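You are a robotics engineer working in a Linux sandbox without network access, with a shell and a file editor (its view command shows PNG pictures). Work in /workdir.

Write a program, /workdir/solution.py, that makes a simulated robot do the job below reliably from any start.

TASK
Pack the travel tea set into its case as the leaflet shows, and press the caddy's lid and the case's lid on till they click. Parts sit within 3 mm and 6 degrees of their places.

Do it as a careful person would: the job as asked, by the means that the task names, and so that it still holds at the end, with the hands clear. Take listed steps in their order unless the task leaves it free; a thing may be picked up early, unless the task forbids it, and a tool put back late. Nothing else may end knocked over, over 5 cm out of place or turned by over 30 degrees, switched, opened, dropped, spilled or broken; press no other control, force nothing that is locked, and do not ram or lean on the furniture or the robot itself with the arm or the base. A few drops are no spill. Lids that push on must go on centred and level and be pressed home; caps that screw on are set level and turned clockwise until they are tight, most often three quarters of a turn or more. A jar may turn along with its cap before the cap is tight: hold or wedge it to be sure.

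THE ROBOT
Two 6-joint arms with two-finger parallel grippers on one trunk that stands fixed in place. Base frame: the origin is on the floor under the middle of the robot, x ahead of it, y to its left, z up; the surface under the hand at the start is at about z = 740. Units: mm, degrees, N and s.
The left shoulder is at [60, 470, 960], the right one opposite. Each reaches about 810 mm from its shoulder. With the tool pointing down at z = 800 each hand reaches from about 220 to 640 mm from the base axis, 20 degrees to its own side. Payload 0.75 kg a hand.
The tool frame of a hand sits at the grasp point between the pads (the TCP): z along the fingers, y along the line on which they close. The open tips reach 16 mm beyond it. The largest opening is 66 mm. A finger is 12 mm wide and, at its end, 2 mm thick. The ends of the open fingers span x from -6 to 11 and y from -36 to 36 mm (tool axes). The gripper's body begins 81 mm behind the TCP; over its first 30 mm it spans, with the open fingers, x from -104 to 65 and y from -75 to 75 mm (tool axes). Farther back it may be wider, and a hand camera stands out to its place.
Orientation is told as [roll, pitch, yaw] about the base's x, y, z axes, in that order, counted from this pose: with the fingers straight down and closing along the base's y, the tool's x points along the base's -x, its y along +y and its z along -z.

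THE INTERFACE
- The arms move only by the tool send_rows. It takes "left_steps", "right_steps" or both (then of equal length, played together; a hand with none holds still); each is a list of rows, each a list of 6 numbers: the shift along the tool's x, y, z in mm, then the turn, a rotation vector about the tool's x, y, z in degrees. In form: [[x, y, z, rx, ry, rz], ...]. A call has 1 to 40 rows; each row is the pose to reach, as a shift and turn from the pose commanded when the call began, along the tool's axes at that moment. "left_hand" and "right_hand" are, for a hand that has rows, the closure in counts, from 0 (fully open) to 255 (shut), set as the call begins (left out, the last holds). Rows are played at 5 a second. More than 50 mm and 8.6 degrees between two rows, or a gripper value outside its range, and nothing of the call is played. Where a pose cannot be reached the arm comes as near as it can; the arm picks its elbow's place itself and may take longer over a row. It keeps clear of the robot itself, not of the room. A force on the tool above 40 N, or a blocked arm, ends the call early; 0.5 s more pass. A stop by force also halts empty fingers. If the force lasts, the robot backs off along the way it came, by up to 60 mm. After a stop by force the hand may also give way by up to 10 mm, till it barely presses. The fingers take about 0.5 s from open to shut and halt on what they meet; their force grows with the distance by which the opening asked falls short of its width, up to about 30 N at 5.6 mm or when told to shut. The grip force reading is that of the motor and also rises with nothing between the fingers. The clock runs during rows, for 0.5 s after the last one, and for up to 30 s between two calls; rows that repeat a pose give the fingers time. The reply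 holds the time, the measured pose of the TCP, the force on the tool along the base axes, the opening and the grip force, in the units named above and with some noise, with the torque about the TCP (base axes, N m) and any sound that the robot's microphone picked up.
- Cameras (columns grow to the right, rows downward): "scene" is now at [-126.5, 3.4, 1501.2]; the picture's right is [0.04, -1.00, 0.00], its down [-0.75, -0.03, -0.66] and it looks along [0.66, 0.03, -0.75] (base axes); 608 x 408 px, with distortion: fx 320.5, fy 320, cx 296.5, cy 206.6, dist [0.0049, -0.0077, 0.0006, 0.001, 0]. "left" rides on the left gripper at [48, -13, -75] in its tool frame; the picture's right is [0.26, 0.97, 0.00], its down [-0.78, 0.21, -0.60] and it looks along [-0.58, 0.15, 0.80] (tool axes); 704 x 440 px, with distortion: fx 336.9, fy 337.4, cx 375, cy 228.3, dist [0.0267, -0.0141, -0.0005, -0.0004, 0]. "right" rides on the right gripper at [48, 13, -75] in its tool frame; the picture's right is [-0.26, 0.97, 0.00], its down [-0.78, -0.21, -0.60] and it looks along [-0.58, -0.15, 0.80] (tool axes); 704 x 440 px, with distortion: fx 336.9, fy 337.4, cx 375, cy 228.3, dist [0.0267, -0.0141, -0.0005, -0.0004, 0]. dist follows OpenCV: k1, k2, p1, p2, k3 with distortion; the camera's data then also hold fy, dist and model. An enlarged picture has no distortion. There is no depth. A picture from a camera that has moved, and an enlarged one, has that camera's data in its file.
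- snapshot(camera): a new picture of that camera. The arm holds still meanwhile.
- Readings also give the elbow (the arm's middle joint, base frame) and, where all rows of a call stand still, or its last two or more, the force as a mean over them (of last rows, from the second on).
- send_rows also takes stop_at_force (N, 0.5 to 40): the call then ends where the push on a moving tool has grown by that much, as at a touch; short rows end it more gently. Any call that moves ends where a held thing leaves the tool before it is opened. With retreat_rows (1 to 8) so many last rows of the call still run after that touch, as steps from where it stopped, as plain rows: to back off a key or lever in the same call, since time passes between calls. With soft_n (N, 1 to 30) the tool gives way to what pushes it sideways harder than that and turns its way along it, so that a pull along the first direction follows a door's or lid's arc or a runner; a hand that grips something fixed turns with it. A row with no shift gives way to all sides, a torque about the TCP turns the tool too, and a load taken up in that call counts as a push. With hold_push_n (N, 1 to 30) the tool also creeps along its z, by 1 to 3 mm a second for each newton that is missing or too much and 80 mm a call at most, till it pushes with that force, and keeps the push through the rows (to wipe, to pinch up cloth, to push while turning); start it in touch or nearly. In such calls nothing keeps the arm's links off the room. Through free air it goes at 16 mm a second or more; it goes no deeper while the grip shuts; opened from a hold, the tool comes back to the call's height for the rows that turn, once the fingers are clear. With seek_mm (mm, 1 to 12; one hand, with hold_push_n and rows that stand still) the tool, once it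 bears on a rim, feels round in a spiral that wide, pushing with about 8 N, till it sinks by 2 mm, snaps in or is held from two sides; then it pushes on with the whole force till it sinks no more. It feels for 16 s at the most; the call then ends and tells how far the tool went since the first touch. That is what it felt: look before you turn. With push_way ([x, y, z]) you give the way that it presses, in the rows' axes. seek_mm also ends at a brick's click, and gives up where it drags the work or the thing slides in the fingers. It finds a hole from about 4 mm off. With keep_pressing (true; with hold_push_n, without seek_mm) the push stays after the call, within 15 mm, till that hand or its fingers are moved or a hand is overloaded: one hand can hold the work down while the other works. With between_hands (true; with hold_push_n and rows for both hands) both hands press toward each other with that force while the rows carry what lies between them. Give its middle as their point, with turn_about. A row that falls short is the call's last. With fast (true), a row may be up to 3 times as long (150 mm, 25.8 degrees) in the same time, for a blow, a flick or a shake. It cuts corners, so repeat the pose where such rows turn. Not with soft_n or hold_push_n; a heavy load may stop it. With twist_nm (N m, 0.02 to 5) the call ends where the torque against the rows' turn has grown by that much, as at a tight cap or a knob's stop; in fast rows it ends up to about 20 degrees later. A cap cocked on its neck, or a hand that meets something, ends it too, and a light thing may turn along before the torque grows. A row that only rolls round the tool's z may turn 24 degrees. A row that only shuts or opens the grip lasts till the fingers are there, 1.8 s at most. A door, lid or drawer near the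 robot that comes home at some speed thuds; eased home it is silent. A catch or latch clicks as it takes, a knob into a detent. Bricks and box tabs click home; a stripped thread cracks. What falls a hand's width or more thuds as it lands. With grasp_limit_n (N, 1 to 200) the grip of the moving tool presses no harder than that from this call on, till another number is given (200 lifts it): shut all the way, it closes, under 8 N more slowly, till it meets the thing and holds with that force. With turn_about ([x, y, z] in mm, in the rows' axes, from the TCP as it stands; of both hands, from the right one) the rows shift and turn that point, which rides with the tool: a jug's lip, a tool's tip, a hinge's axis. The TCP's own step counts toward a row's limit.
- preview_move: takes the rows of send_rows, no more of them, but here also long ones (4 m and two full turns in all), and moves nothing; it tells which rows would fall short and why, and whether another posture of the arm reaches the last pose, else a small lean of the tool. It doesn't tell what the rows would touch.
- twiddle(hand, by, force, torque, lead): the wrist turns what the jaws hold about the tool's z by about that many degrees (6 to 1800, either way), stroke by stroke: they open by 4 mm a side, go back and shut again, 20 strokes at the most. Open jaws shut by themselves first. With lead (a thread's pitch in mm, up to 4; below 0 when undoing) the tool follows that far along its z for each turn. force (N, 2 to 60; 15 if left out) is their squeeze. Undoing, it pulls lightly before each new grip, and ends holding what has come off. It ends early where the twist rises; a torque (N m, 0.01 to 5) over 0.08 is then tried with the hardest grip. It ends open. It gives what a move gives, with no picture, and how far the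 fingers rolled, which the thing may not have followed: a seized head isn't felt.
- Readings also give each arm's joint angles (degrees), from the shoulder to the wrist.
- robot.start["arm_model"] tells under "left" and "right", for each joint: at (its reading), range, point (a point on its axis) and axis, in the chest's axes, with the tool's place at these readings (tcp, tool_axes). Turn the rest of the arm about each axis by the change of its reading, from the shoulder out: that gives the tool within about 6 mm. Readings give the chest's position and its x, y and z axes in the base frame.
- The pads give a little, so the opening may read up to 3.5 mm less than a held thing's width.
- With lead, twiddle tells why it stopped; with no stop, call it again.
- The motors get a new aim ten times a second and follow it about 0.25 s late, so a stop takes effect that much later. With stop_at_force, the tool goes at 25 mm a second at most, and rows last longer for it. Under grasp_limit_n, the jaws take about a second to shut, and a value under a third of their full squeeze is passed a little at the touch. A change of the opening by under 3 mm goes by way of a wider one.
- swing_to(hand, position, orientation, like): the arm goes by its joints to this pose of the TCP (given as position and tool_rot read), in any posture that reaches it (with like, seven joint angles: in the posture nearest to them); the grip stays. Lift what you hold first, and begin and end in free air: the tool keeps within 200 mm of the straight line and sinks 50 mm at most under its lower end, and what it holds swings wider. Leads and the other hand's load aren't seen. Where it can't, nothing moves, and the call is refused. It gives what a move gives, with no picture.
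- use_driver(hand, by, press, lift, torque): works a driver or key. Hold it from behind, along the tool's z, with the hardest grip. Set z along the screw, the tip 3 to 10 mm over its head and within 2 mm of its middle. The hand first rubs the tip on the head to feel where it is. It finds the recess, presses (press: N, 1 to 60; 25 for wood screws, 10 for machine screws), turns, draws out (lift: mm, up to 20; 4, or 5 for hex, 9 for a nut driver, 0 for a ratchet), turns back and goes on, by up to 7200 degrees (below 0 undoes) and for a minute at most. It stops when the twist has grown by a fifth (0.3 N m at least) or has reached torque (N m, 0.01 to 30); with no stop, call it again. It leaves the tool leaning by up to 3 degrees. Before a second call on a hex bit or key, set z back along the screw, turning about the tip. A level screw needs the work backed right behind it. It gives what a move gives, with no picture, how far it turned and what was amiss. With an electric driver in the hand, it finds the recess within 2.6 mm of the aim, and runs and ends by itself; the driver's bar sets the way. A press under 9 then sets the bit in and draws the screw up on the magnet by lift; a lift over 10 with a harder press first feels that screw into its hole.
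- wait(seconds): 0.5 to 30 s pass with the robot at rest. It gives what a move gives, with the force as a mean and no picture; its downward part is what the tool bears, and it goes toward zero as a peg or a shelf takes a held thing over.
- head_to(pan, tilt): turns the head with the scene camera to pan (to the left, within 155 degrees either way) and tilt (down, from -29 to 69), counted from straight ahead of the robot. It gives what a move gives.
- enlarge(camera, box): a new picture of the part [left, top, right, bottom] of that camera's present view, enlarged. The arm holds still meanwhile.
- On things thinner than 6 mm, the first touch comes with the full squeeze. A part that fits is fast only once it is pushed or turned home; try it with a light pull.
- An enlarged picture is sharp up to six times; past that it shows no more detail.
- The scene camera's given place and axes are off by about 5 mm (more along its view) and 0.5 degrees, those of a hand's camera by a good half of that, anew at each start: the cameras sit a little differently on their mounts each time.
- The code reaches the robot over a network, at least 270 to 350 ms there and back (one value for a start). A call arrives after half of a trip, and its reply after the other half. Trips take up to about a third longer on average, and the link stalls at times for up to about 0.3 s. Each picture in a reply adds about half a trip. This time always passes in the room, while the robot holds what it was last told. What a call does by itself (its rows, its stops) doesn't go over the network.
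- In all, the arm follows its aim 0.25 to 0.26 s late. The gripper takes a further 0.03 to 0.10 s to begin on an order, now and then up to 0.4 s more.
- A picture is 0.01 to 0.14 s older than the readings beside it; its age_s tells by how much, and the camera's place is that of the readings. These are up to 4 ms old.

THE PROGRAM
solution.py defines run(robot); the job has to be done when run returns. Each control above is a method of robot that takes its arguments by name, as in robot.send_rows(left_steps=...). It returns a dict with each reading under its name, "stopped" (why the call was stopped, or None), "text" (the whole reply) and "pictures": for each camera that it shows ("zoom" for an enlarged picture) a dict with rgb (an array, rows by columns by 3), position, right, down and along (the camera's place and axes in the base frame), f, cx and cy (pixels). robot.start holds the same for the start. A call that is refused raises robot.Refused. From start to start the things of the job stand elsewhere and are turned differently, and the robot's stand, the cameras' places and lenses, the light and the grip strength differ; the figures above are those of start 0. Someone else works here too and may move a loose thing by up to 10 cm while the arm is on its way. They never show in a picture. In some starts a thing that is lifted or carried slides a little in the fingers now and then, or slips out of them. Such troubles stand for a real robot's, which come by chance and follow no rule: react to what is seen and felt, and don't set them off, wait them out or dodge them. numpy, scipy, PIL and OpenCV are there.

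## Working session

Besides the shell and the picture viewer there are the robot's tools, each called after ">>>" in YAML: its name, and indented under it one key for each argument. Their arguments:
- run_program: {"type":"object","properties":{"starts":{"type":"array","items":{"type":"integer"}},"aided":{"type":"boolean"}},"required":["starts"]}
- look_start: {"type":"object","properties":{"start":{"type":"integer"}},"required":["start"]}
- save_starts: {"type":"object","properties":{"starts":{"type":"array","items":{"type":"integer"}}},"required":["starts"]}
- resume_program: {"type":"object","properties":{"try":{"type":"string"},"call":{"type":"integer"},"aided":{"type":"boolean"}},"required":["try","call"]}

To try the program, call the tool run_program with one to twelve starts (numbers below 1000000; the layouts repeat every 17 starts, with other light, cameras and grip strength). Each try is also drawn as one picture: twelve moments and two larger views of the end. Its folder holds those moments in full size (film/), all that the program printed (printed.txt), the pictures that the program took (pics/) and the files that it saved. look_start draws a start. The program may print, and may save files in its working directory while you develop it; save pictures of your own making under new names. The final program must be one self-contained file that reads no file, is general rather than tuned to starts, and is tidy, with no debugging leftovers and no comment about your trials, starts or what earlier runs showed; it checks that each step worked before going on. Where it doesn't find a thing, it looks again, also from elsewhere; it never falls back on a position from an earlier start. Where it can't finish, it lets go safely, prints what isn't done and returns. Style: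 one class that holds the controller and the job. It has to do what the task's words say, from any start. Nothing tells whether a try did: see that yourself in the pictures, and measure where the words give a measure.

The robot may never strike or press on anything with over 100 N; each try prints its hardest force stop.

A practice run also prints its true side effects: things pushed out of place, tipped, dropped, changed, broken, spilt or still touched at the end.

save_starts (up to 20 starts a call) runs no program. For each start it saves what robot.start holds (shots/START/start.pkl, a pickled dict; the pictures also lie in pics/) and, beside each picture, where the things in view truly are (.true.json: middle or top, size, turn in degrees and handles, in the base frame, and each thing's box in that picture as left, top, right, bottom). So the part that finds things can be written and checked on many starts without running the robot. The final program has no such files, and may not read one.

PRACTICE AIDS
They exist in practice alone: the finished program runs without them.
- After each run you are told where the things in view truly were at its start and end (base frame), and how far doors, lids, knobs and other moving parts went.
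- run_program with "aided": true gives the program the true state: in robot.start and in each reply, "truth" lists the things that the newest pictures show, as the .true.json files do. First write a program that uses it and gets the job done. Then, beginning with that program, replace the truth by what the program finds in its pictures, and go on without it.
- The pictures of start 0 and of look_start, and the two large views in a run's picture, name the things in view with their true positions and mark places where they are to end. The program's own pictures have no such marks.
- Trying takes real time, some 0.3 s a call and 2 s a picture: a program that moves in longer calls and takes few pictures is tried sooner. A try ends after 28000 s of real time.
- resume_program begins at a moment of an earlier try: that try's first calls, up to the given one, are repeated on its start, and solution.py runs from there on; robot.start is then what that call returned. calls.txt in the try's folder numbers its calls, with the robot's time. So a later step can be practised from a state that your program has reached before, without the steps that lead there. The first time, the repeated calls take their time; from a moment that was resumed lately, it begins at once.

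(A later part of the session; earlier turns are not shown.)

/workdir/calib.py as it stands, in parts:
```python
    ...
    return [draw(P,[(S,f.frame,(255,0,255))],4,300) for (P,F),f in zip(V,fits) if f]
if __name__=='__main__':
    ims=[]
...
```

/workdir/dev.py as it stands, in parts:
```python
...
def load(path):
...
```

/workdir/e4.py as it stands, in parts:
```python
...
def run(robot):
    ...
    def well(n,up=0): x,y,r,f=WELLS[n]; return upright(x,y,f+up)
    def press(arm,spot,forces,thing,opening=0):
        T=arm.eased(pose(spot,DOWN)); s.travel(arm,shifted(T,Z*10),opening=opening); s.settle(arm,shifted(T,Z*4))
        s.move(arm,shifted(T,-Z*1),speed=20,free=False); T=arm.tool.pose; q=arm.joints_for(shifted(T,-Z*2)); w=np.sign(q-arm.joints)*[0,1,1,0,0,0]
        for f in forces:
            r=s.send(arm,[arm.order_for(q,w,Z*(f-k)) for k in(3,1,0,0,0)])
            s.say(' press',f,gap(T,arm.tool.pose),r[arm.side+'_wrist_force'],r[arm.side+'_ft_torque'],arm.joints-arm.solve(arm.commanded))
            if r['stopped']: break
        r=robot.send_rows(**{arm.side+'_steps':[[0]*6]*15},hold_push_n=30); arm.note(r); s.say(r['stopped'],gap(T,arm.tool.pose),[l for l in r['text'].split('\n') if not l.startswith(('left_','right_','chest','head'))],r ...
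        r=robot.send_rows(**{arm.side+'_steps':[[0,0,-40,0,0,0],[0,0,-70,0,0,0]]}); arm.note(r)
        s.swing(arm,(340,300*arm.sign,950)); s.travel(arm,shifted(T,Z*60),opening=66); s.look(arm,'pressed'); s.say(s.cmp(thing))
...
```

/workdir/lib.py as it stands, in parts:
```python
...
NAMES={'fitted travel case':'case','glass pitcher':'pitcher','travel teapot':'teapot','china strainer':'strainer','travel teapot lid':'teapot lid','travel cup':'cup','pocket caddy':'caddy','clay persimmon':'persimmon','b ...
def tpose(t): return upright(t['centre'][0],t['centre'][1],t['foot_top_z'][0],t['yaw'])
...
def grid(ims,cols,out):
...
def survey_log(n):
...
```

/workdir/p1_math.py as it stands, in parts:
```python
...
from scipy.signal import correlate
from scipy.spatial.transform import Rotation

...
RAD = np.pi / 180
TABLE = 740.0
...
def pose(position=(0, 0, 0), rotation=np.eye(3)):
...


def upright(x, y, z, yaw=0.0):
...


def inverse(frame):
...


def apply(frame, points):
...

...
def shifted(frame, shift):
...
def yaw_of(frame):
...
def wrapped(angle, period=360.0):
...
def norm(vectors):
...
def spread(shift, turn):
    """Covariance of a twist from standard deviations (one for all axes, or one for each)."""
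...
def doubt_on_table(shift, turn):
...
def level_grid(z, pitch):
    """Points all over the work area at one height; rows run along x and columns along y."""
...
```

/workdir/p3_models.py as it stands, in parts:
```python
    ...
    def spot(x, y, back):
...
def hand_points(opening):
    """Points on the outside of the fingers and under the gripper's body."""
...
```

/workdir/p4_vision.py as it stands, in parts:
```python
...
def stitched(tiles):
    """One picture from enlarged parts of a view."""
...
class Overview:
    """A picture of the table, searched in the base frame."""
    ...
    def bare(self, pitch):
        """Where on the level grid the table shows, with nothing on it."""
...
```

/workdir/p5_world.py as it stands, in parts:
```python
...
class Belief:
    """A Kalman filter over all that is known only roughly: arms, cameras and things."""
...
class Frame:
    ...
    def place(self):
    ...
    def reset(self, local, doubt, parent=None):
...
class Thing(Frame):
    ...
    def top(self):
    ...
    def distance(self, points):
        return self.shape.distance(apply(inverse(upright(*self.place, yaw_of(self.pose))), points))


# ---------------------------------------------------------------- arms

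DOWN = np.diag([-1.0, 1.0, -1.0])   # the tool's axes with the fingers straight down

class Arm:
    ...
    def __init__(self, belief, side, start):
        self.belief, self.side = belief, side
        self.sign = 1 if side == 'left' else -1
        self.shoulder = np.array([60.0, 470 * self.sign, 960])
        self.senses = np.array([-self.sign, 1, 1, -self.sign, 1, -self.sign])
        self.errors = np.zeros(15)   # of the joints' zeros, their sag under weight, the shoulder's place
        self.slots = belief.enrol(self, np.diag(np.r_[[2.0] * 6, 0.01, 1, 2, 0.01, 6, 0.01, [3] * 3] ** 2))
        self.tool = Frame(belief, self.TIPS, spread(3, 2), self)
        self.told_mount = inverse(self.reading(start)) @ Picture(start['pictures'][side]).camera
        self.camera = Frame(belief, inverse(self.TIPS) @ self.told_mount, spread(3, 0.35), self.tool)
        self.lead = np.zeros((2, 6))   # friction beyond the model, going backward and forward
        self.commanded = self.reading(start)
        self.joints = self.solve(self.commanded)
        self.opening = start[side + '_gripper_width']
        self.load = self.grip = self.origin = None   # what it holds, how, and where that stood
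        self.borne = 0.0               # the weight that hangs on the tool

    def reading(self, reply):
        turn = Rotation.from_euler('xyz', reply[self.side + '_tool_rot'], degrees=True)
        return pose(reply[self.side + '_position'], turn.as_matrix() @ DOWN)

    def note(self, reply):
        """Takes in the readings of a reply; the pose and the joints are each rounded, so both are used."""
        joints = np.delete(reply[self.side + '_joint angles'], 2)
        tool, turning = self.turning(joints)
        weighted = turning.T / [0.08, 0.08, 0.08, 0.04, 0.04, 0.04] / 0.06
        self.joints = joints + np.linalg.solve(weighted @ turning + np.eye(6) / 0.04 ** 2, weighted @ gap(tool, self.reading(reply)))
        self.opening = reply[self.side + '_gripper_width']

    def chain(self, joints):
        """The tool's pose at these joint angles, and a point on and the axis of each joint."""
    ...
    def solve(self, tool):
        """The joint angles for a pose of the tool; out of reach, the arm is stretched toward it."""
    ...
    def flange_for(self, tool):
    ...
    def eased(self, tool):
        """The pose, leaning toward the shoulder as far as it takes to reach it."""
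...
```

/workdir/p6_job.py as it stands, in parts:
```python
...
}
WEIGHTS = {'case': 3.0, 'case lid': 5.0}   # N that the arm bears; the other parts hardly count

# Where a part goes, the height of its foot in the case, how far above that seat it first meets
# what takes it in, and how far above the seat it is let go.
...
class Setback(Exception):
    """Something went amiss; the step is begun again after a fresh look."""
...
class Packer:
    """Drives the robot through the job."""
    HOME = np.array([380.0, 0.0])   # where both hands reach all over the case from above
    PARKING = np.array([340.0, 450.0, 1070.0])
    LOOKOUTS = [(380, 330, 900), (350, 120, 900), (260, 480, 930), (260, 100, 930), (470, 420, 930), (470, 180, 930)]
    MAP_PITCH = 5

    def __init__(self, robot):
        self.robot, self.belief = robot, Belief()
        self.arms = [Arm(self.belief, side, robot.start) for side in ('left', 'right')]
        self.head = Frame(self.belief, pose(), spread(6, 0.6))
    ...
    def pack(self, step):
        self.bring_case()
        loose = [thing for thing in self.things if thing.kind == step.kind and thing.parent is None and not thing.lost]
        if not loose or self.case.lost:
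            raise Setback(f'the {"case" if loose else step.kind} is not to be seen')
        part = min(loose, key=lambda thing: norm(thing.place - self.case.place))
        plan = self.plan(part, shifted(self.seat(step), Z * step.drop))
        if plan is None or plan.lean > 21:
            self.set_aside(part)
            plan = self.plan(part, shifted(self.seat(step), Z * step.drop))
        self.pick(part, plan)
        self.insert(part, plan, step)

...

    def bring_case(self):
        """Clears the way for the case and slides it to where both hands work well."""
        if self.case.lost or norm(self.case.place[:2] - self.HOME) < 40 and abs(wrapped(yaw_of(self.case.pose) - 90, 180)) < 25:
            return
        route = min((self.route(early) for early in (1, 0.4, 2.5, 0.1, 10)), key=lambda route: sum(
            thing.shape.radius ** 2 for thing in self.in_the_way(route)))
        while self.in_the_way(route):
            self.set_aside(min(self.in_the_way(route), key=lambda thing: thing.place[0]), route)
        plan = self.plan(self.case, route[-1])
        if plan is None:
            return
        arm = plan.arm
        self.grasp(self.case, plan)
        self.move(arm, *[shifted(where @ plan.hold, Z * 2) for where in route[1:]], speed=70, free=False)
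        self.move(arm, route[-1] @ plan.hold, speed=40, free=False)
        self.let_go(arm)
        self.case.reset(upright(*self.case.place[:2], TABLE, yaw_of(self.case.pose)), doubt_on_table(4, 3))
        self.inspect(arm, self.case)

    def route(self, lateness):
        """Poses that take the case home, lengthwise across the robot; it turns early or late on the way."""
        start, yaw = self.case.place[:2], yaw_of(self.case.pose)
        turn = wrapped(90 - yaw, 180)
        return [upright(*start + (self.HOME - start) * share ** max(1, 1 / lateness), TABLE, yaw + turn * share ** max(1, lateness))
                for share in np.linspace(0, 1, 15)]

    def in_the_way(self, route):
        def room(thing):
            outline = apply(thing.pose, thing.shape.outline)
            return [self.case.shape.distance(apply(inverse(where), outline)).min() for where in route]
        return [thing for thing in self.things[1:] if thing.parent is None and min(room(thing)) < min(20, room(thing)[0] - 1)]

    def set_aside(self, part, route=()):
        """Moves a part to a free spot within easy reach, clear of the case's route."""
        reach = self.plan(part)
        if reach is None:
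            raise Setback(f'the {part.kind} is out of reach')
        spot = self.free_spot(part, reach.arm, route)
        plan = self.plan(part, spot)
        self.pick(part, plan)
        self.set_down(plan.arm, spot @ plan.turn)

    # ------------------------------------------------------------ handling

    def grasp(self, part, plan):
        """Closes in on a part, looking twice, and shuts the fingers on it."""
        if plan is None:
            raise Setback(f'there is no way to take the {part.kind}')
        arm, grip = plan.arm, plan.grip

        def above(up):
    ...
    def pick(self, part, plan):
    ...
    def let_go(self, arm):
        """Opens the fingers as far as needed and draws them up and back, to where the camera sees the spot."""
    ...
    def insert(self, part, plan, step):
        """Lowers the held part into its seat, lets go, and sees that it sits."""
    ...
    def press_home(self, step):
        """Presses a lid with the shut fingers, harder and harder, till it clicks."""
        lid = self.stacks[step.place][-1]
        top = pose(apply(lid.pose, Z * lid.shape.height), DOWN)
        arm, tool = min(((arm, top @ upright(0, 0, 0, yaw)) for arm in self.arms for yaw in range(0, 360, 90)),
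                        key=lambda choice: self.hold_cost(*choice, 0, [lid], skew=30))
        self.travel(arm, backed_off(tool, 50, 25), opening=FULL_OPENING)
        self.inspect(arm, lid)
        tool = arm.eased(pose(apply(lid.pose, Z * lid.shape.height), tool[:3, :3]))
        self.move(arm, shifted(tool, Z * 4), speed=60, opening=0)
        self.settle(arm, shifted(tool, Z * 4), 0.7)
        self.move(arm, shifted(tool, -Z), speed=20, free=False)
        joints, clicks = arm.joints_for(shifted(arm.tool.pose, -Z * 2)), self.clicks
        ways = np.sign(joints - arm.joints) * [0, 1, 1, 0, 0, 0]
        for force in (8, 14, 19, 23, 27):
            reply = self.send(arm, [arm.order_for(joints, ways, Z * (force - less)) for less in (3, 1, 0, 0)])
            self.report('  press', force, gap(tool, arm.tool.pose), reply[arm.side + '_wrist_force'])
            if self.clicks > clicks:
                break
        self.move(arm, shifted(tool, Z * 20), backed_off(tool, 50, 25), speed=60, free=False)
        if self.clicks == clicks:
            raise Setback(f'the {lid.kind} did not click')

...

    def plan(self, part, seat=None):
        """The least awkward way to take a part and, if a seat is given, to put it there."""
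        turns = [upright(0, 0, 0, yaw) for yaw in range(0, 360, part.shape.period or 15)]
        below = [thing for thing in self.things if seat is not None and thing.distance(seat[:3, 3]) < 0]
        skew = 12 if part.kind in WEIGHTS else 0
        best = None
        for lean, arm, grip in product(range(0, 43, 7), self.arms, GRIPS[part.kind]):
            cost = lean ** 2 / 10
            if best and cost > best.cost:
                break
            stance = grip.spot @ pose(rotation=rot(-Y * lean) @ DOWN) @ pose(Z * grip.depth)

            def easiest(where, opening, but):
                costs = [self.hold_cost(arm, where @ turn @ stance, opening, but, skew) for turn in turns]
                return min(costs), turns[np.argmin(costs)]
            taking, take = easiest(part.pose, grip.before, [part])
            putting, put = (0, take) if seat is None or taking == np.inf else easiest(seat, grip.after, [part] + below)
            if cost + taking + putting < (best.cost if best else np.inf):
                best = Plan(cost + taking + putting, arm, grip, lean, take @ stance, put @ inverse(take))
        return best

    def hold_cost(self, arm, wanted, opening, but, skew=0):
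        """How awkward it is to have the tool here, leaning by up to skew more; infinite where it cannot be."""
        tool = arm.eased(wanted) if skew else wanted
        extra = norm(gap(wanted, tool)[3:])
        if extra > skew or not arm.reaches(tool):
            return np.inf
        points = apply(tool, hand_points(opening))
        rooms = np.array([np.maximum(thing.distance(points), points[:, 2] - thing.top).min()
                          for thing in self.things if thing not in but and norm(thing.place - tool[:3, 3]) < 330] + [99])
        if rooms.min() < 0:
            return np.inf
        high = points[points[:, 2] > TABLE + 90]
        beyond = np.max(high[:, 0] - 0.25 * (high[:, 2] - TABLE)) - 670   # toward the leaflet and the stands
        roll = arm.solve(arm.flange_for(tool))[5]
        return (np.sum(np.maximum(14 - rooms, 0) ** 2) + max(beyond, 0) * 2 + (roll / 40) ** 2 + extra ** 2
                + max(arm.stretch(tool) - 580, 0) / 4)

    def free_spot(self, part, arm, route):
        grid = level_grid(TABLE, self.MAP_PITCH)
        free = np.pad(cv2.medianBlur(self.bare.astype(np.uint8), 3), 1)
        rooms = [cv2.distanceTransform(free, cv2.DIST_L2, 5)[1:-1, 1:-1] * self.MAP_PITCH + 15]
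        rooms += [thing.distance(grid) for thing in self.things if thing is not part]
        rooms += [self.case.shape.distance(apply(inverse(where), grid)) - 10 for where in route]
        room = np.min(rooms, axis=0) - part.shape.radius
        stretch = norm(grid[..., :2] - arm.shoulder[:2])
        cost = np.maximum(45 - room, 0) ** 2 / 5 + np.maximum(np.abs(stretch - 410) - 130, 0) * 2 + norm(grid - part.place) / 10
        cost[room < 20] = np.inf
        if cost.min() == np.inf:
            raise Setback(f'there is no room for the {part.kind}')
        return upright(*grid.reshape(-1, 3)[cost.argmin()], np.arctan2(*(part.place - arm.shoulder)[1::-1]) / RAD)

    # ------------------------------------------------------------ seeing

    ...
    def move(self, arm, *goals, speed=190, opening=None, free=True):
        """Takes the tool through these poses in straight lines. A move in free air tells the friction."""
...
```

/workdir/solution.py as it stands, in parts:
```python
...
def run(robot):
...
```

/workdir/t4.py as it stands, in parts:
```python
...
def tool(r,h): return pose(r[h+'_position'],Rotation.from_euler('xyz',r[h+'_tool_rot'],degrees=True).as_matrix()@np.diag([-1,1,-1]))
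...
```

```bash
cd /workdir && cat > dry.py <<'EOF'
# kinematic dry run of the planner on saved surveys (perfect perception)
import sys
from lib import *
Arm.order_for=lambda s,j,w,f=0: s.chain(j)[0]
class Fake:
    class Refused(Exception): pass
    def __init__(s):
        s.start=pickle.load(open('/workdir/shots/0/start.pkl','rb')); B=Belief(); s.a={h:Arm(B,h,s.start) for h in('left','right')}; s.T={h:s.a[h].reading(s.start) for h in s.a}; s.w={h:66 for h in s.a}; s.t=0; s.shut=0
    def reply(s):
        r=dict(time=s.t,stopped=None,text='',heard='snap')
        for h in s.a:
            r[h+'_position']=s.T[h][:3,3]; r[h+'_tool_rot']=Rotation.from_matrix(s.T[h][:3,:3]@DOWN).as_euler('xyz',degrees=True); r[h+'_joint angles']=np.insert(s.a[h].solve(s.T[h]),2,0); r[h+'_gripper_width']=s.w[h]; r[h+'_wrist_force']=r[h+'_ft_torque']=[0,0,0]
        return r
    def head_to(s,**k): return s.reply()
    def swing_to(s,hand,position,orientation): s.T[hand]=pose(position,DOWN); s.t+=1.5; return s.reply()
    def send_rows(s,**k):
        for h in s.a:
            if h+'_steps' in k:
                R=np.array(k[h+'_steps']); assert len(R)<=40; P=[pose()]+[pose(r[:3],rot(r[3:])) for r in R]
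                for a,b in zip(P,P[1:]): assert norm(gap(a,b)[:3])<50 and norm(gap(a,b)[3:])<8.6
                s.T[h]=s.T[h]@P[-1]; s.t+=len(R)*.2+.9
                if h+'_hand' in k: s.w[h]=66*(1-k[h+'_hand']/255) if k[h+'_hand']<255 else s.shut
        return s.reply()
class Dry(Packer):
    def __init__(s,n):
        super().__init__(Fake()); s.d=survey_log(n); s.out=[]
    def report(s,*a):
        if not a[0].startswith((' ','packed')): s.out.append(' '.join(map(str,a)))
    def match(s,*a,**k): return True
    def inspect(s,*a,**k): s.robot.t+=.6
    def look_out(s,*a): pass
    def survey(s):
        if s.bare is not None: return
        P=stitched(s.d['tiles']); s.bare=Overview(P,P.camera).bare(5)
        for t in s.d['truth']:
            if t['name'] in NAMES:
                o=[o for o in s.things if o.lost and o.kind==NAMES[t['name']]][0]; o.reset(tpose(t),spread(1,1)); o.lost=False
    def set_down(s,arm,spot): s.out[-1]+=f'>{spot[0,3]:.0f},{spot[1,3]:.0f}'; super().set_down(arm,spot)
    def grasp(s,part,plan):
        if plan:
            s.robot.shut=plan.grip.width; w=part.pose@plan.hold; sk=norm(gap(w,plan.arm.eased(w))[3:])
            s.out.append(f"{''.join(x[:3] for x in part.kind.split())}:{plan.arm.side[0]}{plan.lean}"+(f"~{sk:.0f}" if sk>.5 else '')+(f"({plan.cost-plan.lean**2/10:.0f})" if plan.cost-plan.lean**2/10>30 else ''))
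        super().grasp(part,plan)
if __name__=='__main__':
  for n in map(int,sys.argv[1:]):
    t0=time.time(); D=Dry(n); D.run(); print(n,f'{D.robot.t:.0f}s cpu {time.time()-t0:.0f}',' '.join(D.out),flush=True)
EOF
export OMP_NUM_THREADS=1; (python3 dry.py 17 18 19 20 21 22 23 24 25 > /tmp/a.txt 2>&1 &) ; python3 dry.py 26 27 28 29 30 31 32 33 > /tmp/b.txt 2>&1; sleep 15; cat /tmp/a.txt /tmp/b.txt
```

```text
17 688s cpu 7 tealid:r0>490,-420 cup:l0>510,185 per:l0>375,320 cas:r0~1 pit:r7 tea:r7 str:r14 tealid:r14 cup:l7 cup:l28>515,180 cup:l21 cup:l7 cup:l21 cup:l7 cup:l21 cad:l14 cadlid:l14 sco:r0 per:l0(149) caslid:r0
18 663s cpu 6 pit:r0>455,-370 sco:l0>355,385 tealid:l0>350,580 cas:l0 pit:r0 tea:r0 str:r0 tealid:l7 cup:l0 cup:l0 cup:l0 cup:l0 cup:l0 cup:l0 cad:l0 cadlid:l0 sco:l0>355,380 setback: there is no way to take the scoop sco:l0>355,380 setback: there is no way to take the scoop sco:l0>355,380 setback: there is no way to take the scoop sco:l0>355,380 setback: there is no way to take the scoop sco:l0>355,380 setback: there is no way to take the scoop giving up (there is no way to take the scoop); not done: scoop, persimmon, case lid
19 264s cpu 3 sco:r0>520,-440 tealid:l0>485,355 pit:r0>325,-360 cas:l7~1 pit:r7 tea:r7 str:r14 tealid:l0 setback: the cup is out of reach setback: the cup is out of reach setback: the cup is out of reach setback: the cup is out of reach setback: the cup is out of reach giving up (the cup is out of reach); not done: cup, cup, cup, cup, cup, cup, caddy, caddy lid, scoop, persimmon, case lid
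20 636s cpu 6 tealid:r0>350,-205 cadlid:l0>320,275 cas:r7 pit:r7 tea:r7 str:r14 tealid:r14 cup:l7 cup:l21 cup:l7 cup:l21 cup:l7 cup:l21 cad:l14 cadlid:l14 sco:l0 per:l21(103) caslid:r14~3
21 89s cpu 2 tealid:l0>325,230 sco:l0>345,520 pit:r0>340,-200 setback: there is no room for the case lid setback: there is no room for the case lid setback: there is no room for the case lid setback: there is no room for the case lid setback: there is no room for the case lid giving up (there is no room for the case lid); not done: pitcher, teapot, strainer, teapot lid, cup, cup, cup, cup, cup, cup, caddy, caddy lid, scoop, persimmon, case lid
22 700s cpu 7 cad:l0>270,230 tealid:r0>510,-495 cup:l0>455,270 cup:l0>440,365 cas:r0 pit:r7 tea:r7 str:r14 tealid:r14 cup:l7 cup:l21 cup:l7 cup:l21 cup:l7 cup:l21 cad:l14 cadlid:l14 sco:l0 per:l0(149) caslid:r0
23 672s cpu 7 sco:l0>510,535 tealid:r0>455,-365 cad:l0>410,235 cas:l7~1 pit:r7 tea:r7 str:r14 tealid:r14 cup:l7 cup:l21 cup:l7 cup:l21 cup:l7 cup:l21 cad:l14 cadlid:l14 sco:l0 per:l0(149) caslid:r7
24 703s cpu 7 cad:r0>315,-195 cup:l0>315,200 sco:l0>330,310 tealid:r0>500,-485 cas:r14~1 pit:r7 tea:r7 str:r14 tealid:r14 cup:l7 cup:l21 cup:l7 cup:l21 cup:l7 cup:l21 cad:r0 cadlid:l14 sco:l0 per:l0(149) caslid:r0
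25 691s cpu 5 tealid:r0>270,-180 cup:l0>270,180 pit:r0>550,-350 cas:l0 pit:r0 tea:r0 str:r0 tealid:r0 cup:l0 cup:l0 cup:l0 cup:l0 cup:l0 cup:l0 cad:l0 cadlid:l0 sco:l0>590,370 sco:l21 per:l0(150) caslid:r7
26 729s cpu 7 cadlid:l0>310,180 pit:r0>480,-260 tealid:r0>310,-195 cup:l0>360,340 cas:r0 pit:r7 tea:r7 str:r14 tealid:r14 cup:l7 cup:r42(34)>525,-250 cup:r0 cup:l7 cup:l21 cup:l7 cup:l21 cad:l14 cadlid:l14 sco:l0 per:l0(149) caslid:r7
27 551s cpu 6 cup:l0>315,200 cad:r0>310,-250 tealid:r0>530,-200 cup:l0>370,280 cas:l14~1 pit:r0 tea:r0 str:r0 tealid:r0 cup:l0 cup:l0 cup:l0 cup:l0 cup:l0 cup:l0 cad:r21 cadlid:l0 setback: the scoop is out of reach setback: the scoop is out of reach setback: the scoop is out of reach setback: the scoop is out of reach setback: the scoop is out of reach giving up (the scoop is out of reach); not done: scoop, persimmon, case lid
28 668s cpu 7 pit:r0>430,-415 cad:l0>455,320 sco:l0>435,505 cas:l7 pit:r7 tea:r7 str:r14 tealid:r14 cup:l7 cup:l21 cup:l7 cup:l21 cup:l7 cup:l21 cad:l14 cadlid:l14 sco:l0 per:l0(149) caslid:r7~3
29 673s cpu 6 cadlid:l0>315,195 sco:l0>390,505 tealid:r0>550,-405 cup:l0>420,340 cas:l7 pit:r0 tea:r0 str:r0 tealid:r0 cup:l0 cup:l0 cup:l0 cup:l0 cup:l0 cup:l0 cad:l0 cadlid:l0 sco:l21 per:l0(150) caslid:r21
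30 680s cpu 6 tea:l0>355,525 tealid:l0>340,355 sco:r0>355,-215 cas:l0 pit:r0 tea:l0 str:r0 tealid:l7 cup:l0 cup:l0 cup:l0 cup:l0 cup:l0 cup:l0 cad:l0 cadlid:l0 sco:r0 per:l0(150) caslid:r0
31 88s cpu 2 tealid:l0>470,255 pit:l0>320,580 cad:l0>560,265 setback: there is no room for the case lid setback: there is no room for the case lid setback: there is no room for the case lid setback: there is no room for the case lid setback: there is no room for the case lid giving up (there is no room for the case lid); not done: pitcher, teapot, strainer, teapot lid, cup, cup, cup, cup, cup, cup, caddy, caddy lid, scoop, persimmon, case lid
32 696s cpu 7 per:l0>375,185 pit:r0>340,-435 tealid:r0>315,-225 cup:l0>420,335 cas:r7 pit:r7 tea:r7 str:r14 tealid:r14 cup:l7 cup:l21 cup:l7 cup:l21 cup:l7 cup:l21 cad:l14 cadlid:l14 sco:l0 per:l21(104) caslid:r0
33 665s cpu 6 tealid:r0>455,-220 sco:r0>325,-340 cup:r0>325,-520 cas:r14~1 pit:r7 tea:r7 str:r14 tealid:r14 cup:l7 cup:l21 cup:l7 cup:l21 cup:l7 cup:r0 cad:l14 cadlid:l14 sco:r0 per:l21(103) caslid:r0
```

```bash
cd /workdir && ls runs/010_start8/film | head -20 && python3 -c "
import cv2,glob,numpy as np
fs=sorted(glob.glob('runs/010_start8/film/*.png')); ims=[cv2.imread(f) for f in fs]; print([i.shape for i in ims][:3])
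from lib import grid
grid([ims[k] for k in (1,3,6,9)],2,'v/a.png')"
```

```text
00_0s.png
01_26s.png
02_52s.png
03_77s.png
04_102s.png
05_134s.png
06_159s.png
07_201s.png
08_250s.png
09_312s.png
10_386s.png
11_479s.png
[(400, 640, 3), (400, 640, 3), (400, 640, 3)]
```

View /workdir/v/a.png

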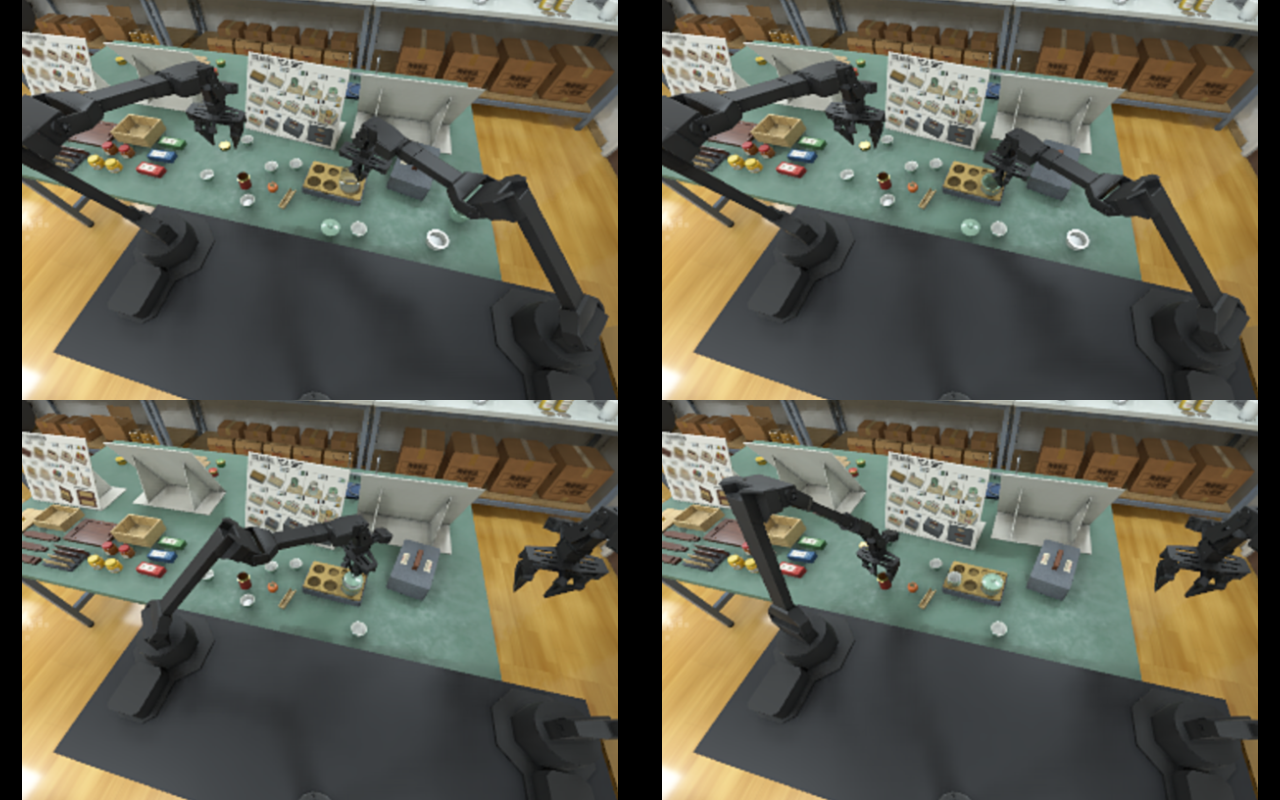

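```bash
cd /workdir && cat > ed.py <<'EOF'
def sub(f,a,b):
    s=open(f).read(); assert s.count(a)==1,(f,s.count(a),a); open(f,'w').write(s.replace(a,b))
def between(f,a,b,new):
    s=open(f).read(); i=s.index(a); j=s.index(b,i); open(f,'w').write(s[:i]+new+s[j:])
EOF
python3 - <<'EOF'
from ed import *
J='p6_job.py'
sub('p1_math.py',"from scipy.spatial.transform","from scipy.spatial import KDTree\nfrom scipy.spatial.transform")
sub(J,"HOME = np.array([380.0, 0.0])   # where","HOME = np.array([365.0, 10.0])   # where")
sub(J,"WEIGHTS = {'case': 3.0, 'case lid': 5.0}   # N that the arm bears; the other parts hardly count\n","""WEIGHTS = {'case': 3.0, 'case lid': 5.0}            # N that the arm bears; the other parts hardly count
SKEWS = {'case': 10, 'case lid': 13, 'scoop': 13}   # how far askew the fingers may take these, to reach them
""")
sub(J,"        skew = 12 if part.kind in WEIGHTS else 0\n","")
between(J,"    def bring_case(self):","    # ------------------------------------------------------------ handling",'''    def bring_case(self):
        """Clears the way for the case and slides it to where both hands work well."""
        if self.case.lost or norm(self.case.place[:2] - self.HOME) < 45 and abs(wrapped(yaw_of(self.case.pose) - 90, 180)) < 25:
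            return
        routes = [self.route(self.HOME + [0, aside], lateness) for aside in (0, 25) for lateness in (1, 0.4, 2.5, 0.1, 10)]
        route = min(routes, key=lambda route: sum(thing.shape.radius ** 2 for thing in self.in_the_way(route)))
        swept = np.vstack([apply(where, self.case.shape.outline * share) for where in route for share in (0.3, 0.7, 1.1)])
        for thing in self.in_the_way(route):
            self.set_aside(thing, swept)
        plan = self.plan(self.case, route[-1])
        if plan is None:
            return
        arm = plan.arm
        self.grasp(self.case, plan)
        self.move(arm, *[shifted(where @ plan.hold, Z * 2) for where in route[1:]], speed=70, free=False)
        self.move(arm, route[-1] @ plan.hold, speed=40, free=False)
        self.let_go(arm)
        self.case.reset(upright(*self.case.place[:2], TABLE, yaw_of(self.case.pose)), doubt_on_table(4, 3))
        self.inspect(arm, self.case)

    def route(self, end, lateness):
        """Poses that take the case to lie across the robot at the end; it turns early or late on the way."""
        start, yaw = self.case.place[:2], yaw_of(self.case.pose)
        turn = wrapped(90 - yaw, 180)
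        return [upright(*start + (end - start) * share ** max(1, 1 / lateness), TABLE, yaw + turn * share ** max(1, lateness))
                for share in np.linspace(0, 1, 15)]

    def in_the_way(self, route):
        def blocks(thing):
            outline = apply(thing.pose, thing.shape.outline)
            rooms = [self.case.shape.distance(apply(inverse(where), outline)).min() for where in route]
            return min(rooms) < min(20, rooms[0] - 1)
        return sorted(filter(blocks, self.loose_parts()), key=lambda thing: thing.place[0])

    def loose_parts(self):
        return [thing for thing in self.things[1:] if thing.parent is None and not thing.lost]

    def set_aside(self, part, keep_clear=(), dig=True):
        """Moves a part to a free spot within easy reach; first, if need be, what keeps the hand from it."""
        if dig and self.plan(part) is None:
            reach = self.plan(part, ignore=self.loose_parts())
            hand = apply(part.pose @ reach.hold, hand_points(reach.grip.before)) if reach else np.zeros((1, 3))
            for thing in self.loose_parts():
                if thing is not part and thing.room(hand) < 5:
                    self.set_aside(thing, np.vstack([hand, *keep_clear]), dig=False)
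        reach = self.plan(part)
        if reach is None:
            raise Setback(f'the {part.kind} is out of reach')
        spot = self.free_spot(part, reach.arm, keep_clear)
        plan = self.plan(part, spot)
        self.pick(part, plan)
        self.set_down(plan.arm, spot @ plan.turn)

''')
sub(J,"        loose = [thing for thing in self.things if thing.kind == step.kind and thing.parent is None and not thing.lost]\n","        loose = [thing for thing in self.loose_parts() if thing.kind == step.kind]\n")
sub(J,"plan.lean > 21","plan.lean > 20")
sub(J,"def plan(self, part, seat=None):","def plan(self, part, seat=None, ignore=()):")
sub(J,"range(0, 43, 7)","range(0, 46, 5)")
sub(J,"opening, but, skew) for turn in turns]","opening, but, SKEWS.get(part.kind, 0)) for turn in turns]")
sub(J,"easiest(part.pose, grip.before, [part])","easiest(part.pose, grip.before, [part, *ignore])")
sub(J,'''        rooms = np.array([np.maximum(thing.distance(points), points[:, 2] - thing.top).min()
                          for thing in self.things if thing not in but and norm(thing.place - tool[:3, 3]) < 330] + [99])
        if rooms.min() < 0:''','''        rooms = np.array([thing.room(points) for thing in self.things if thing not in but and norm(thing.place - tool[:3, 3]) < 330])
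        if np.any(rooms < 0):''')
between(J,"    def free_spot(","    # ------------------------------------------------------------ seeing",'''    def free_spot(self, part, arm, keep_clear):
        """A place on the table for a part, lengthwise toward the arm's shoulder."""
        grid = level_grid(TABLE, self.MAP_PITCH)
        free = np.pad(cv2.medianBlur(self.bare.astype(np.uint8), 3), 1)
        rooms = [cv2.distanceTransform(free, cv2.DIST_L2, 5)[1:-1, 1:-1] * self.MAP_PITCH + 10]
        rooms += [thing.distance(grid) for thing in self.things if thing is not part]
        if len(keep_clear):
            rooms.append(KDTree(keep_clear[:, :2]).query(grid[..., :2])[0])
        room = np.min(rooms, axis=0) - part.shape.radius
        stretch = norm(grid[..., :2] - arm.shoulder[:2])
        cost = np.maximum(40 - room, 0) ** 2 / 5 + np.maximum(np.abs(stretch - 480) - 65, 0) + norm(grid - part.place) / 10
        cost[(room < 20) | (np.abs(stretch - 420) > 160)] = np.inf
        if cost.min() == np.inf:
            raise Setback(f'there is no room for the {part.kind}')
        spot = grid.reshape(-1, 3)[cost.argmin()]
        return upright(*spot, np.arctan2(*(spot - arm.shoulder)[1::-1]) / RAD)

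''')
sub('p5_world.py','''        return self.shape.distance(apply(inverse(upright(*self.place, yaw_of(self.pose))), points))
''','''        return self.shape.distance(apply(inverse(upright(*self.place, yaw_of(self.pose))), points))

    def room(self, points):
        """The least distance from these points to the thing's side or top."""
        return np.maximum(self.distance(points), points[:, 2] - self.top).min()
''')
sub('dry.py',"        if s.bare is not None: return\n","""        if s.bare is not None:
            g=level_grid(740,5); s.bare=(g[...,0]>265)&(g[...,0]<690)&(g[...,1]>-480)&(g[...,1]<620)
            for t in s.things: s.bare&=(t.distance(g)>5)&(t.distance(g-[t.shape.height,0,0])>0)
            return
""")
EOF
cat > dryall.sh <<'EOF'
export OMP_NUM_THREADS=1; python3 dry.py 17 18 19 20 21 22 23 24 25 > /tmp/a.txt 2>&1 & python3 dry.py 26 27 28 29 30 31 32 33 > /tmp/b.txt 2>&1; wait; cat /tmp/a.txt /tmp/b.txt
EOF
bash dryall.sh
```

```text
17 688s cpu 7 tealid:r0>490,-420 cup:l0>500,185 per:l0>390,190 cas:r5 pit:r10 tea:r10 str:r10 tealid:r15 cup:l0 cup:l15 cup:l30>540,215 cup:l0 cup:l15 cup:l0 cup:l15 cad:l5 cadlid:l5 sco:r0 per:l20(106) caslid:r0
18 652s cpu 6 pit:r0>460,-340 sco:l0>365,385 tealid:l0>455,610 cas:l0 pit:r0 tea:r0 str:r0 tealid:l5 cup:l0 cup:l0 cup:l0 cup:l0 cup:l0 cup:l0 cad:l0 cadlid:l0 sco:l10 per:l0(150) caslid:r5
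19 228s cpu 4 sco:r0>520,-435 tealid:l0>475,210 cas:l10 pit:r10 tea:r10 str:r10 tealid:l0 setback: there is no room for the case lid setback: there is no room for the case lid setback: there is no room for the case lid setback: there is no room for the case lid setback: there is no room for the case lid giving up (there is no room for the case lid); not done: cup, cup, cup, cup, cup, cup, caddy, caddy lid, scoop, persimmon, case lid
20 644s cpu 6 tealid:r0>375,-200 cadlid:l0>605,485 cas:r5 pit:r10 tea:r10 str:r10 tealid:r15 cup:l0 cup:l15 cup:l0 cup:l15 cup:l5 cup:l15 cad:l5 cadlid:l10 sco:l0 per:l20(106) caslid:r10~4(34)
21 295s cpu 5 tealid:l0>460,590 sco:l10>600,590 pit:r0>355,-200 cas:l5 pit:r10 tea:r10 str:r10 tealid:l0 cup:l0 setback: the cup is out of reach setback: the cup is out of reach setback: the cup is out of reach setback: the cup is out of reach setback: the cup is out of reach giving up (the cup is out of reach); not done: cup, cup, cup, cup, cup, caddy, caddy lid, scoop, persimmon, case lid
22 730s cpu 7 cad:l0>445,255 sco:l0>475,500 tealid:r0>505,-495 cup:l0>450,340 cup:l0>480,425 cas:r0 pit:r10 tea:r10 str:r10 tealid:r15 cup:l0 cup:l15 cup:l0 cup:l15 cup:l0 cup:l15 cad:l5 cadlid:l5 sco:l0 per:l0(149) caslid:r0
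23 670s cpu 6 sco:l0>510,525 tealid:r0>465,-370 cad:l0>405,205 cas:l10 pit:r10 tea:r10 str:r10 tealid:r15 cup:l0 cup:l15 cup:l0 cup:l15 cup:l0 cup:l15 cad:l5 cadlid:l5 sco:l0 per:l20(109) caslid:r10
24 741s cpu 7 cad:r0>370,-200 cup:l0>465,235 sco:l0>470,545 tealid:r0>500,-480 cup:l0>375,235 cas:r15~1 pit:r5 tea:r10 str:r10 tealid:r15 cup:l0 cup:l15 cup:l0 cup:l15 cup:l0 cup:l15 cad:r0 cadlid:l5 sco:l0 per:l0(149) caslid:r0
25 626s cpu 6 tealid:r0>540,-340 cup:l0>580,315 cas:l0 pit:r0 tea:r0 str:r0 tealid:r0 cup:l0 cup:l0 cup:l0 cup:l0 cup:l0 cup:l0 cad:l0 cadlid:l0 sco:l15 per:l0(150) caslid:r5
26 743s cpu 8 cadlid:l0>475,445 pit:r0>480,-260 tealid:r0>485,-525 cup:l0>470,535 cas:r0 pit:r10 tea:r10 str:r10 tealid:r15 cup:l5 cup:r45>535,-250 cup:r0 cup:l0 cup:l15 cup:l0 cup:l15 cad:l5 cadlid:l5 sco:l0 per:l0(149) caslid:r10
27 588s cpu 9 cup:l0>555,265 cad:r0>510,-180 tealid:r0>580,-515 cup:l0>535,425 cas:l10~2 pit:r0 tea:r0 str:r0 tealid:r0 cup:l0 cup:l0 cup:l0 cup:l0 cup:l0 cup:l0 cad:r0>510,-180 cad:r25 cadlid:l0 setback: the scoop is out of reach setback: the scoop is out of reach setback: the scoop is out of reach setback: the scoop is out of reach setback: the scoop is out of reach giving up (the scoop is out of reach); not done: scoop, persimmon, case lid
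28 704s cpu 7 cup:l0>455,320 pit:r0>470,-180 cad:l0>475,490 sco:l0>575,525 cas:l5 pit:r10 tea:r10 str:r10 tealid:r15 cup:l0 cup:l15 cup:l0 cup:l15 cup:l0 cup:l15 cad:l5 cadlid:l5 sco:l0 per:l0(149) caslid:r10~2
29 681s cpu 6 cadlid:l0>550,370 sco:l0>470,540 tealid:r0>435,-180 cup:l0>575,510 cas:l5 pit:r0 tea:r0 str:r0 tealid:r0 cup:l0 cup:l0 cup:l0 cup:l0 cup:l0 cup:l0 cad:l0 cadlid:l0 sco:l15 per:l0(150) caslid:r20
30 686s cpu 6 tea:l0>450,595 tealid:l0>490,390 sco:r0>400,-230 cas:l5 pit:r0 tea:l0 str:r0 tealid:l5 cup:l0 cup:l0 cup:l0 cup:l0 cup:l0 cup:l0 cad:l0 cadlid:l0 sco:r0 per:l0(150) caslid:r0
31 669s cpu 6 tealid:l0>460,260 pit:l0>560,255 cup:l0>545,550 cas:l10~3 pit:l0 tea:r5 str:r10 tealid:l0 cup:l0 cup:l15 cup:l0 cup:l15 cup:l0 cup:l15 cad:l5 cadlid:l5 sco:l0 per:l0(149) caslid:r0
32 674s cpu 6 per:l0>375,210 tealid:r0>375,-220 cup:l0>525,425 cas:r5~1 pit:r15 tea:r15 str:r20 tealid:r20 cup:l0 cup:l10 cup:l0 cup:l10 cup:l0 cup:l10 cad:l0 cadlid:l0 sco:l0 per:l20(109) caslid:r5
33 659s cpu 6 tealid:r0>455,-210 sco:r5>345,-335 cup:r0>390,-160 cas:r15 pit:r10 tea:r10 str:r10 tealid:r15 cup:l0 cup:r0 cup:l0 cup:l15 cup:l0 cup:l15 cad:l5 cadlid:l5 sco:r0 per:l20(106) caslid:r0
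```

```bash
cd /workdir && cat > t13.py <<'EOF'
from dry import *
for n,k,xy in((21,'cup',(645,35)),(27,'scoop',(634,202)),(19,'cup',(647,-55))):
    D=Dry(n); D.survey(); D.case.reset(upright(365,10,740,-90),spread(1,1))
    p=min(D.things,key=lambda t:norm(t.place[:2]-xy)); print(n,p.kind,p.place)
    for arm in D.arms:
      for lean in (0,10,20,30,35,40,45,50):
        res=[]
        for grip in GRIPS[k]:
          for yaw in range(0,360,p.shape.period or 15):
            T=p.pose@upright(0,0,0,yaw)@grip.spot@pose(rotation=rot(-Y*lean)@DOWN)@pose(Z*grip.depth); E=arm.eased(T); pts=apply(E,hand_points(66))
            res.append((round(arm.stretch(T)),round(norm(gap(T,E)[3:])),round(arm.stretch(E),2),str(arm.solve(arm.flange_for(E)).round()),min((round(t.room(pts)),t.kind) for t in D.things if t is not p)))
        if min(res)[0]<640: print(' ',arm.side,lean,*min(res))
EOF
python3 t13.py
```

```text
21 cup [645.  35. 740.]
  left 30 627 10 596.02 [ 36.  71.  32.   5.  37. -10.] (65, 'case')
  left 35 612 5 596.05 [ 36.  71.  32.   6.  37. -10.] (65, 'case')
  left 40 597 0 596.01 [ 35.  71.  32.   7.  37. -11.] (65, 'case')
  left 45 584 0 584.21 [ 35.  67.  42.  11.  26. -14.] (63, 'case')
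  left 50 573 0 572.65 [ 35.  65.  49.  19.  17. -22.] (60, 'case')
  right 45 629 16 596.03 [ 39.  77.  32.  33.  12. -39.] (4, 'case lid')
  right 50 617 12 596.04 [ 39.  77.  32.  37.  12. -41.] (4, 'case lid')
27 scoop [634. 202. 740.]
  left 0 623 7 595.69 [ 25.  68.  32.   0.  73. 109.] (18, 'cup')
  left 10 614 5 595.61 [ 22.  68.  33.  10.  72. -77.] (22, 'cup')
  left 20 605 3 595.93 [ 19.  69.  32.  21.  73. -82.] (26, 'cup')
  left 30 599 1 596.02 [ 16.  70.  32.  31.  74. -88.] (32, 'cup')
  left 35 596 0 596.05 [ 14.  71.  32.  36.  74. -91.] (34, 'cup')
  left 40 595 0 594.99 [ 13.  72.  33.  42.  74. -94.] (29, 'caddy lid')
  left 45 594 0 594.39 [ 12.  73.  34.  47.  75. -98.] (20, 'caddy lid')
  left 50 595 0 594.58 [  11.   74.   34.   52.   75. -101.] (13, 'caddy lid')
19 cup [647. -55. 740.]
  left 50 631 83 713.49 [ 41. 107.  11. 176.  71. 179.] (35, 'case lid')
  right 30 617 7 596.05 [36. 70. 32. -6. 41. 11.] (-20, 'case lid')
  right 35 602 2 596.02 [36. 70. 32. -7. 41. 11.] (-20, 'case lid')
  right 40 587 0 587.43 [37. 67. 40. -9. 34. 13.] (-19, 'case lid')
  right 45 574 0 574.41 [ 37.  64.  48. -14.  23.  19.] (-20, 'case lid')
  right 50 563 0 562.9 [ 37.  62.  55. -26.  14.  30.] (-20, 'case lid')
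```

```bash
cd /workdir && python3 -c "
import pickle
s=pickle.load(open('shots/0/start.pkl','rb'))
m=s['arm_model']['left']
print([ (j['at'],j['range']) for j in (m['joints'] if 'joints' in m else m)])"
```

```text
Traceback (most recent call last):
  File "<string>", line 5, in <module>
    print([ (j['at'],j['range']) for j in (m['joints'] if 'joints' in m else m)])
             ~^^^^^^
TypeError: string indices must be integers, not 'str'
```

```bash
cd /workdir && python3 -c "
import pickle
s=pickle.load(open('shots/0/start.pkl','rb'))
print(str(s['arm_model']['left'])[:1300])"
```

```text
{'at': [52.23, 18.89, 0.0, 76.92, -0.01, 85.06, 52.17], 'range': [[-175.0, 175.0], [-104.0, 70.0], [0.0, 0.0], [2.0, 178.0], [-175.0, 175.0], [-105.0, 126.0], [-175.0, 175.0]], 'point': [[60.0, 470.0, -48.0], [60.0, 470.0, 0.0], [60.0, 470.0, 0.0], [154.0, 348.7, 264.6], [275.9, 191.4, 244.3], [336.8, 112.7, 234.1], [335.8, 114.0, 129.4]], 'axis': [[0.0, 0.0, -1.0], [0.7905, 0.6124, 0.0], [0.0, 0.0, 0.0], [0.7905, 0.6124, 0.0], [-0.6093, 0.7864, 0.1014], [0.7905, 0.6124, 0.0001], [0.0093, -0.0122, 0.9999]], 'slides': [False, False, False, False, False, False, False], 'tcp': [335.0, 115.2, 34.4], 'tool_axes': [[-1.0, 0.0003, 0.0085], [0.0004, 0.9999, 0.0122], [-0.0085, 0.0122, -0.9999]]}
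```

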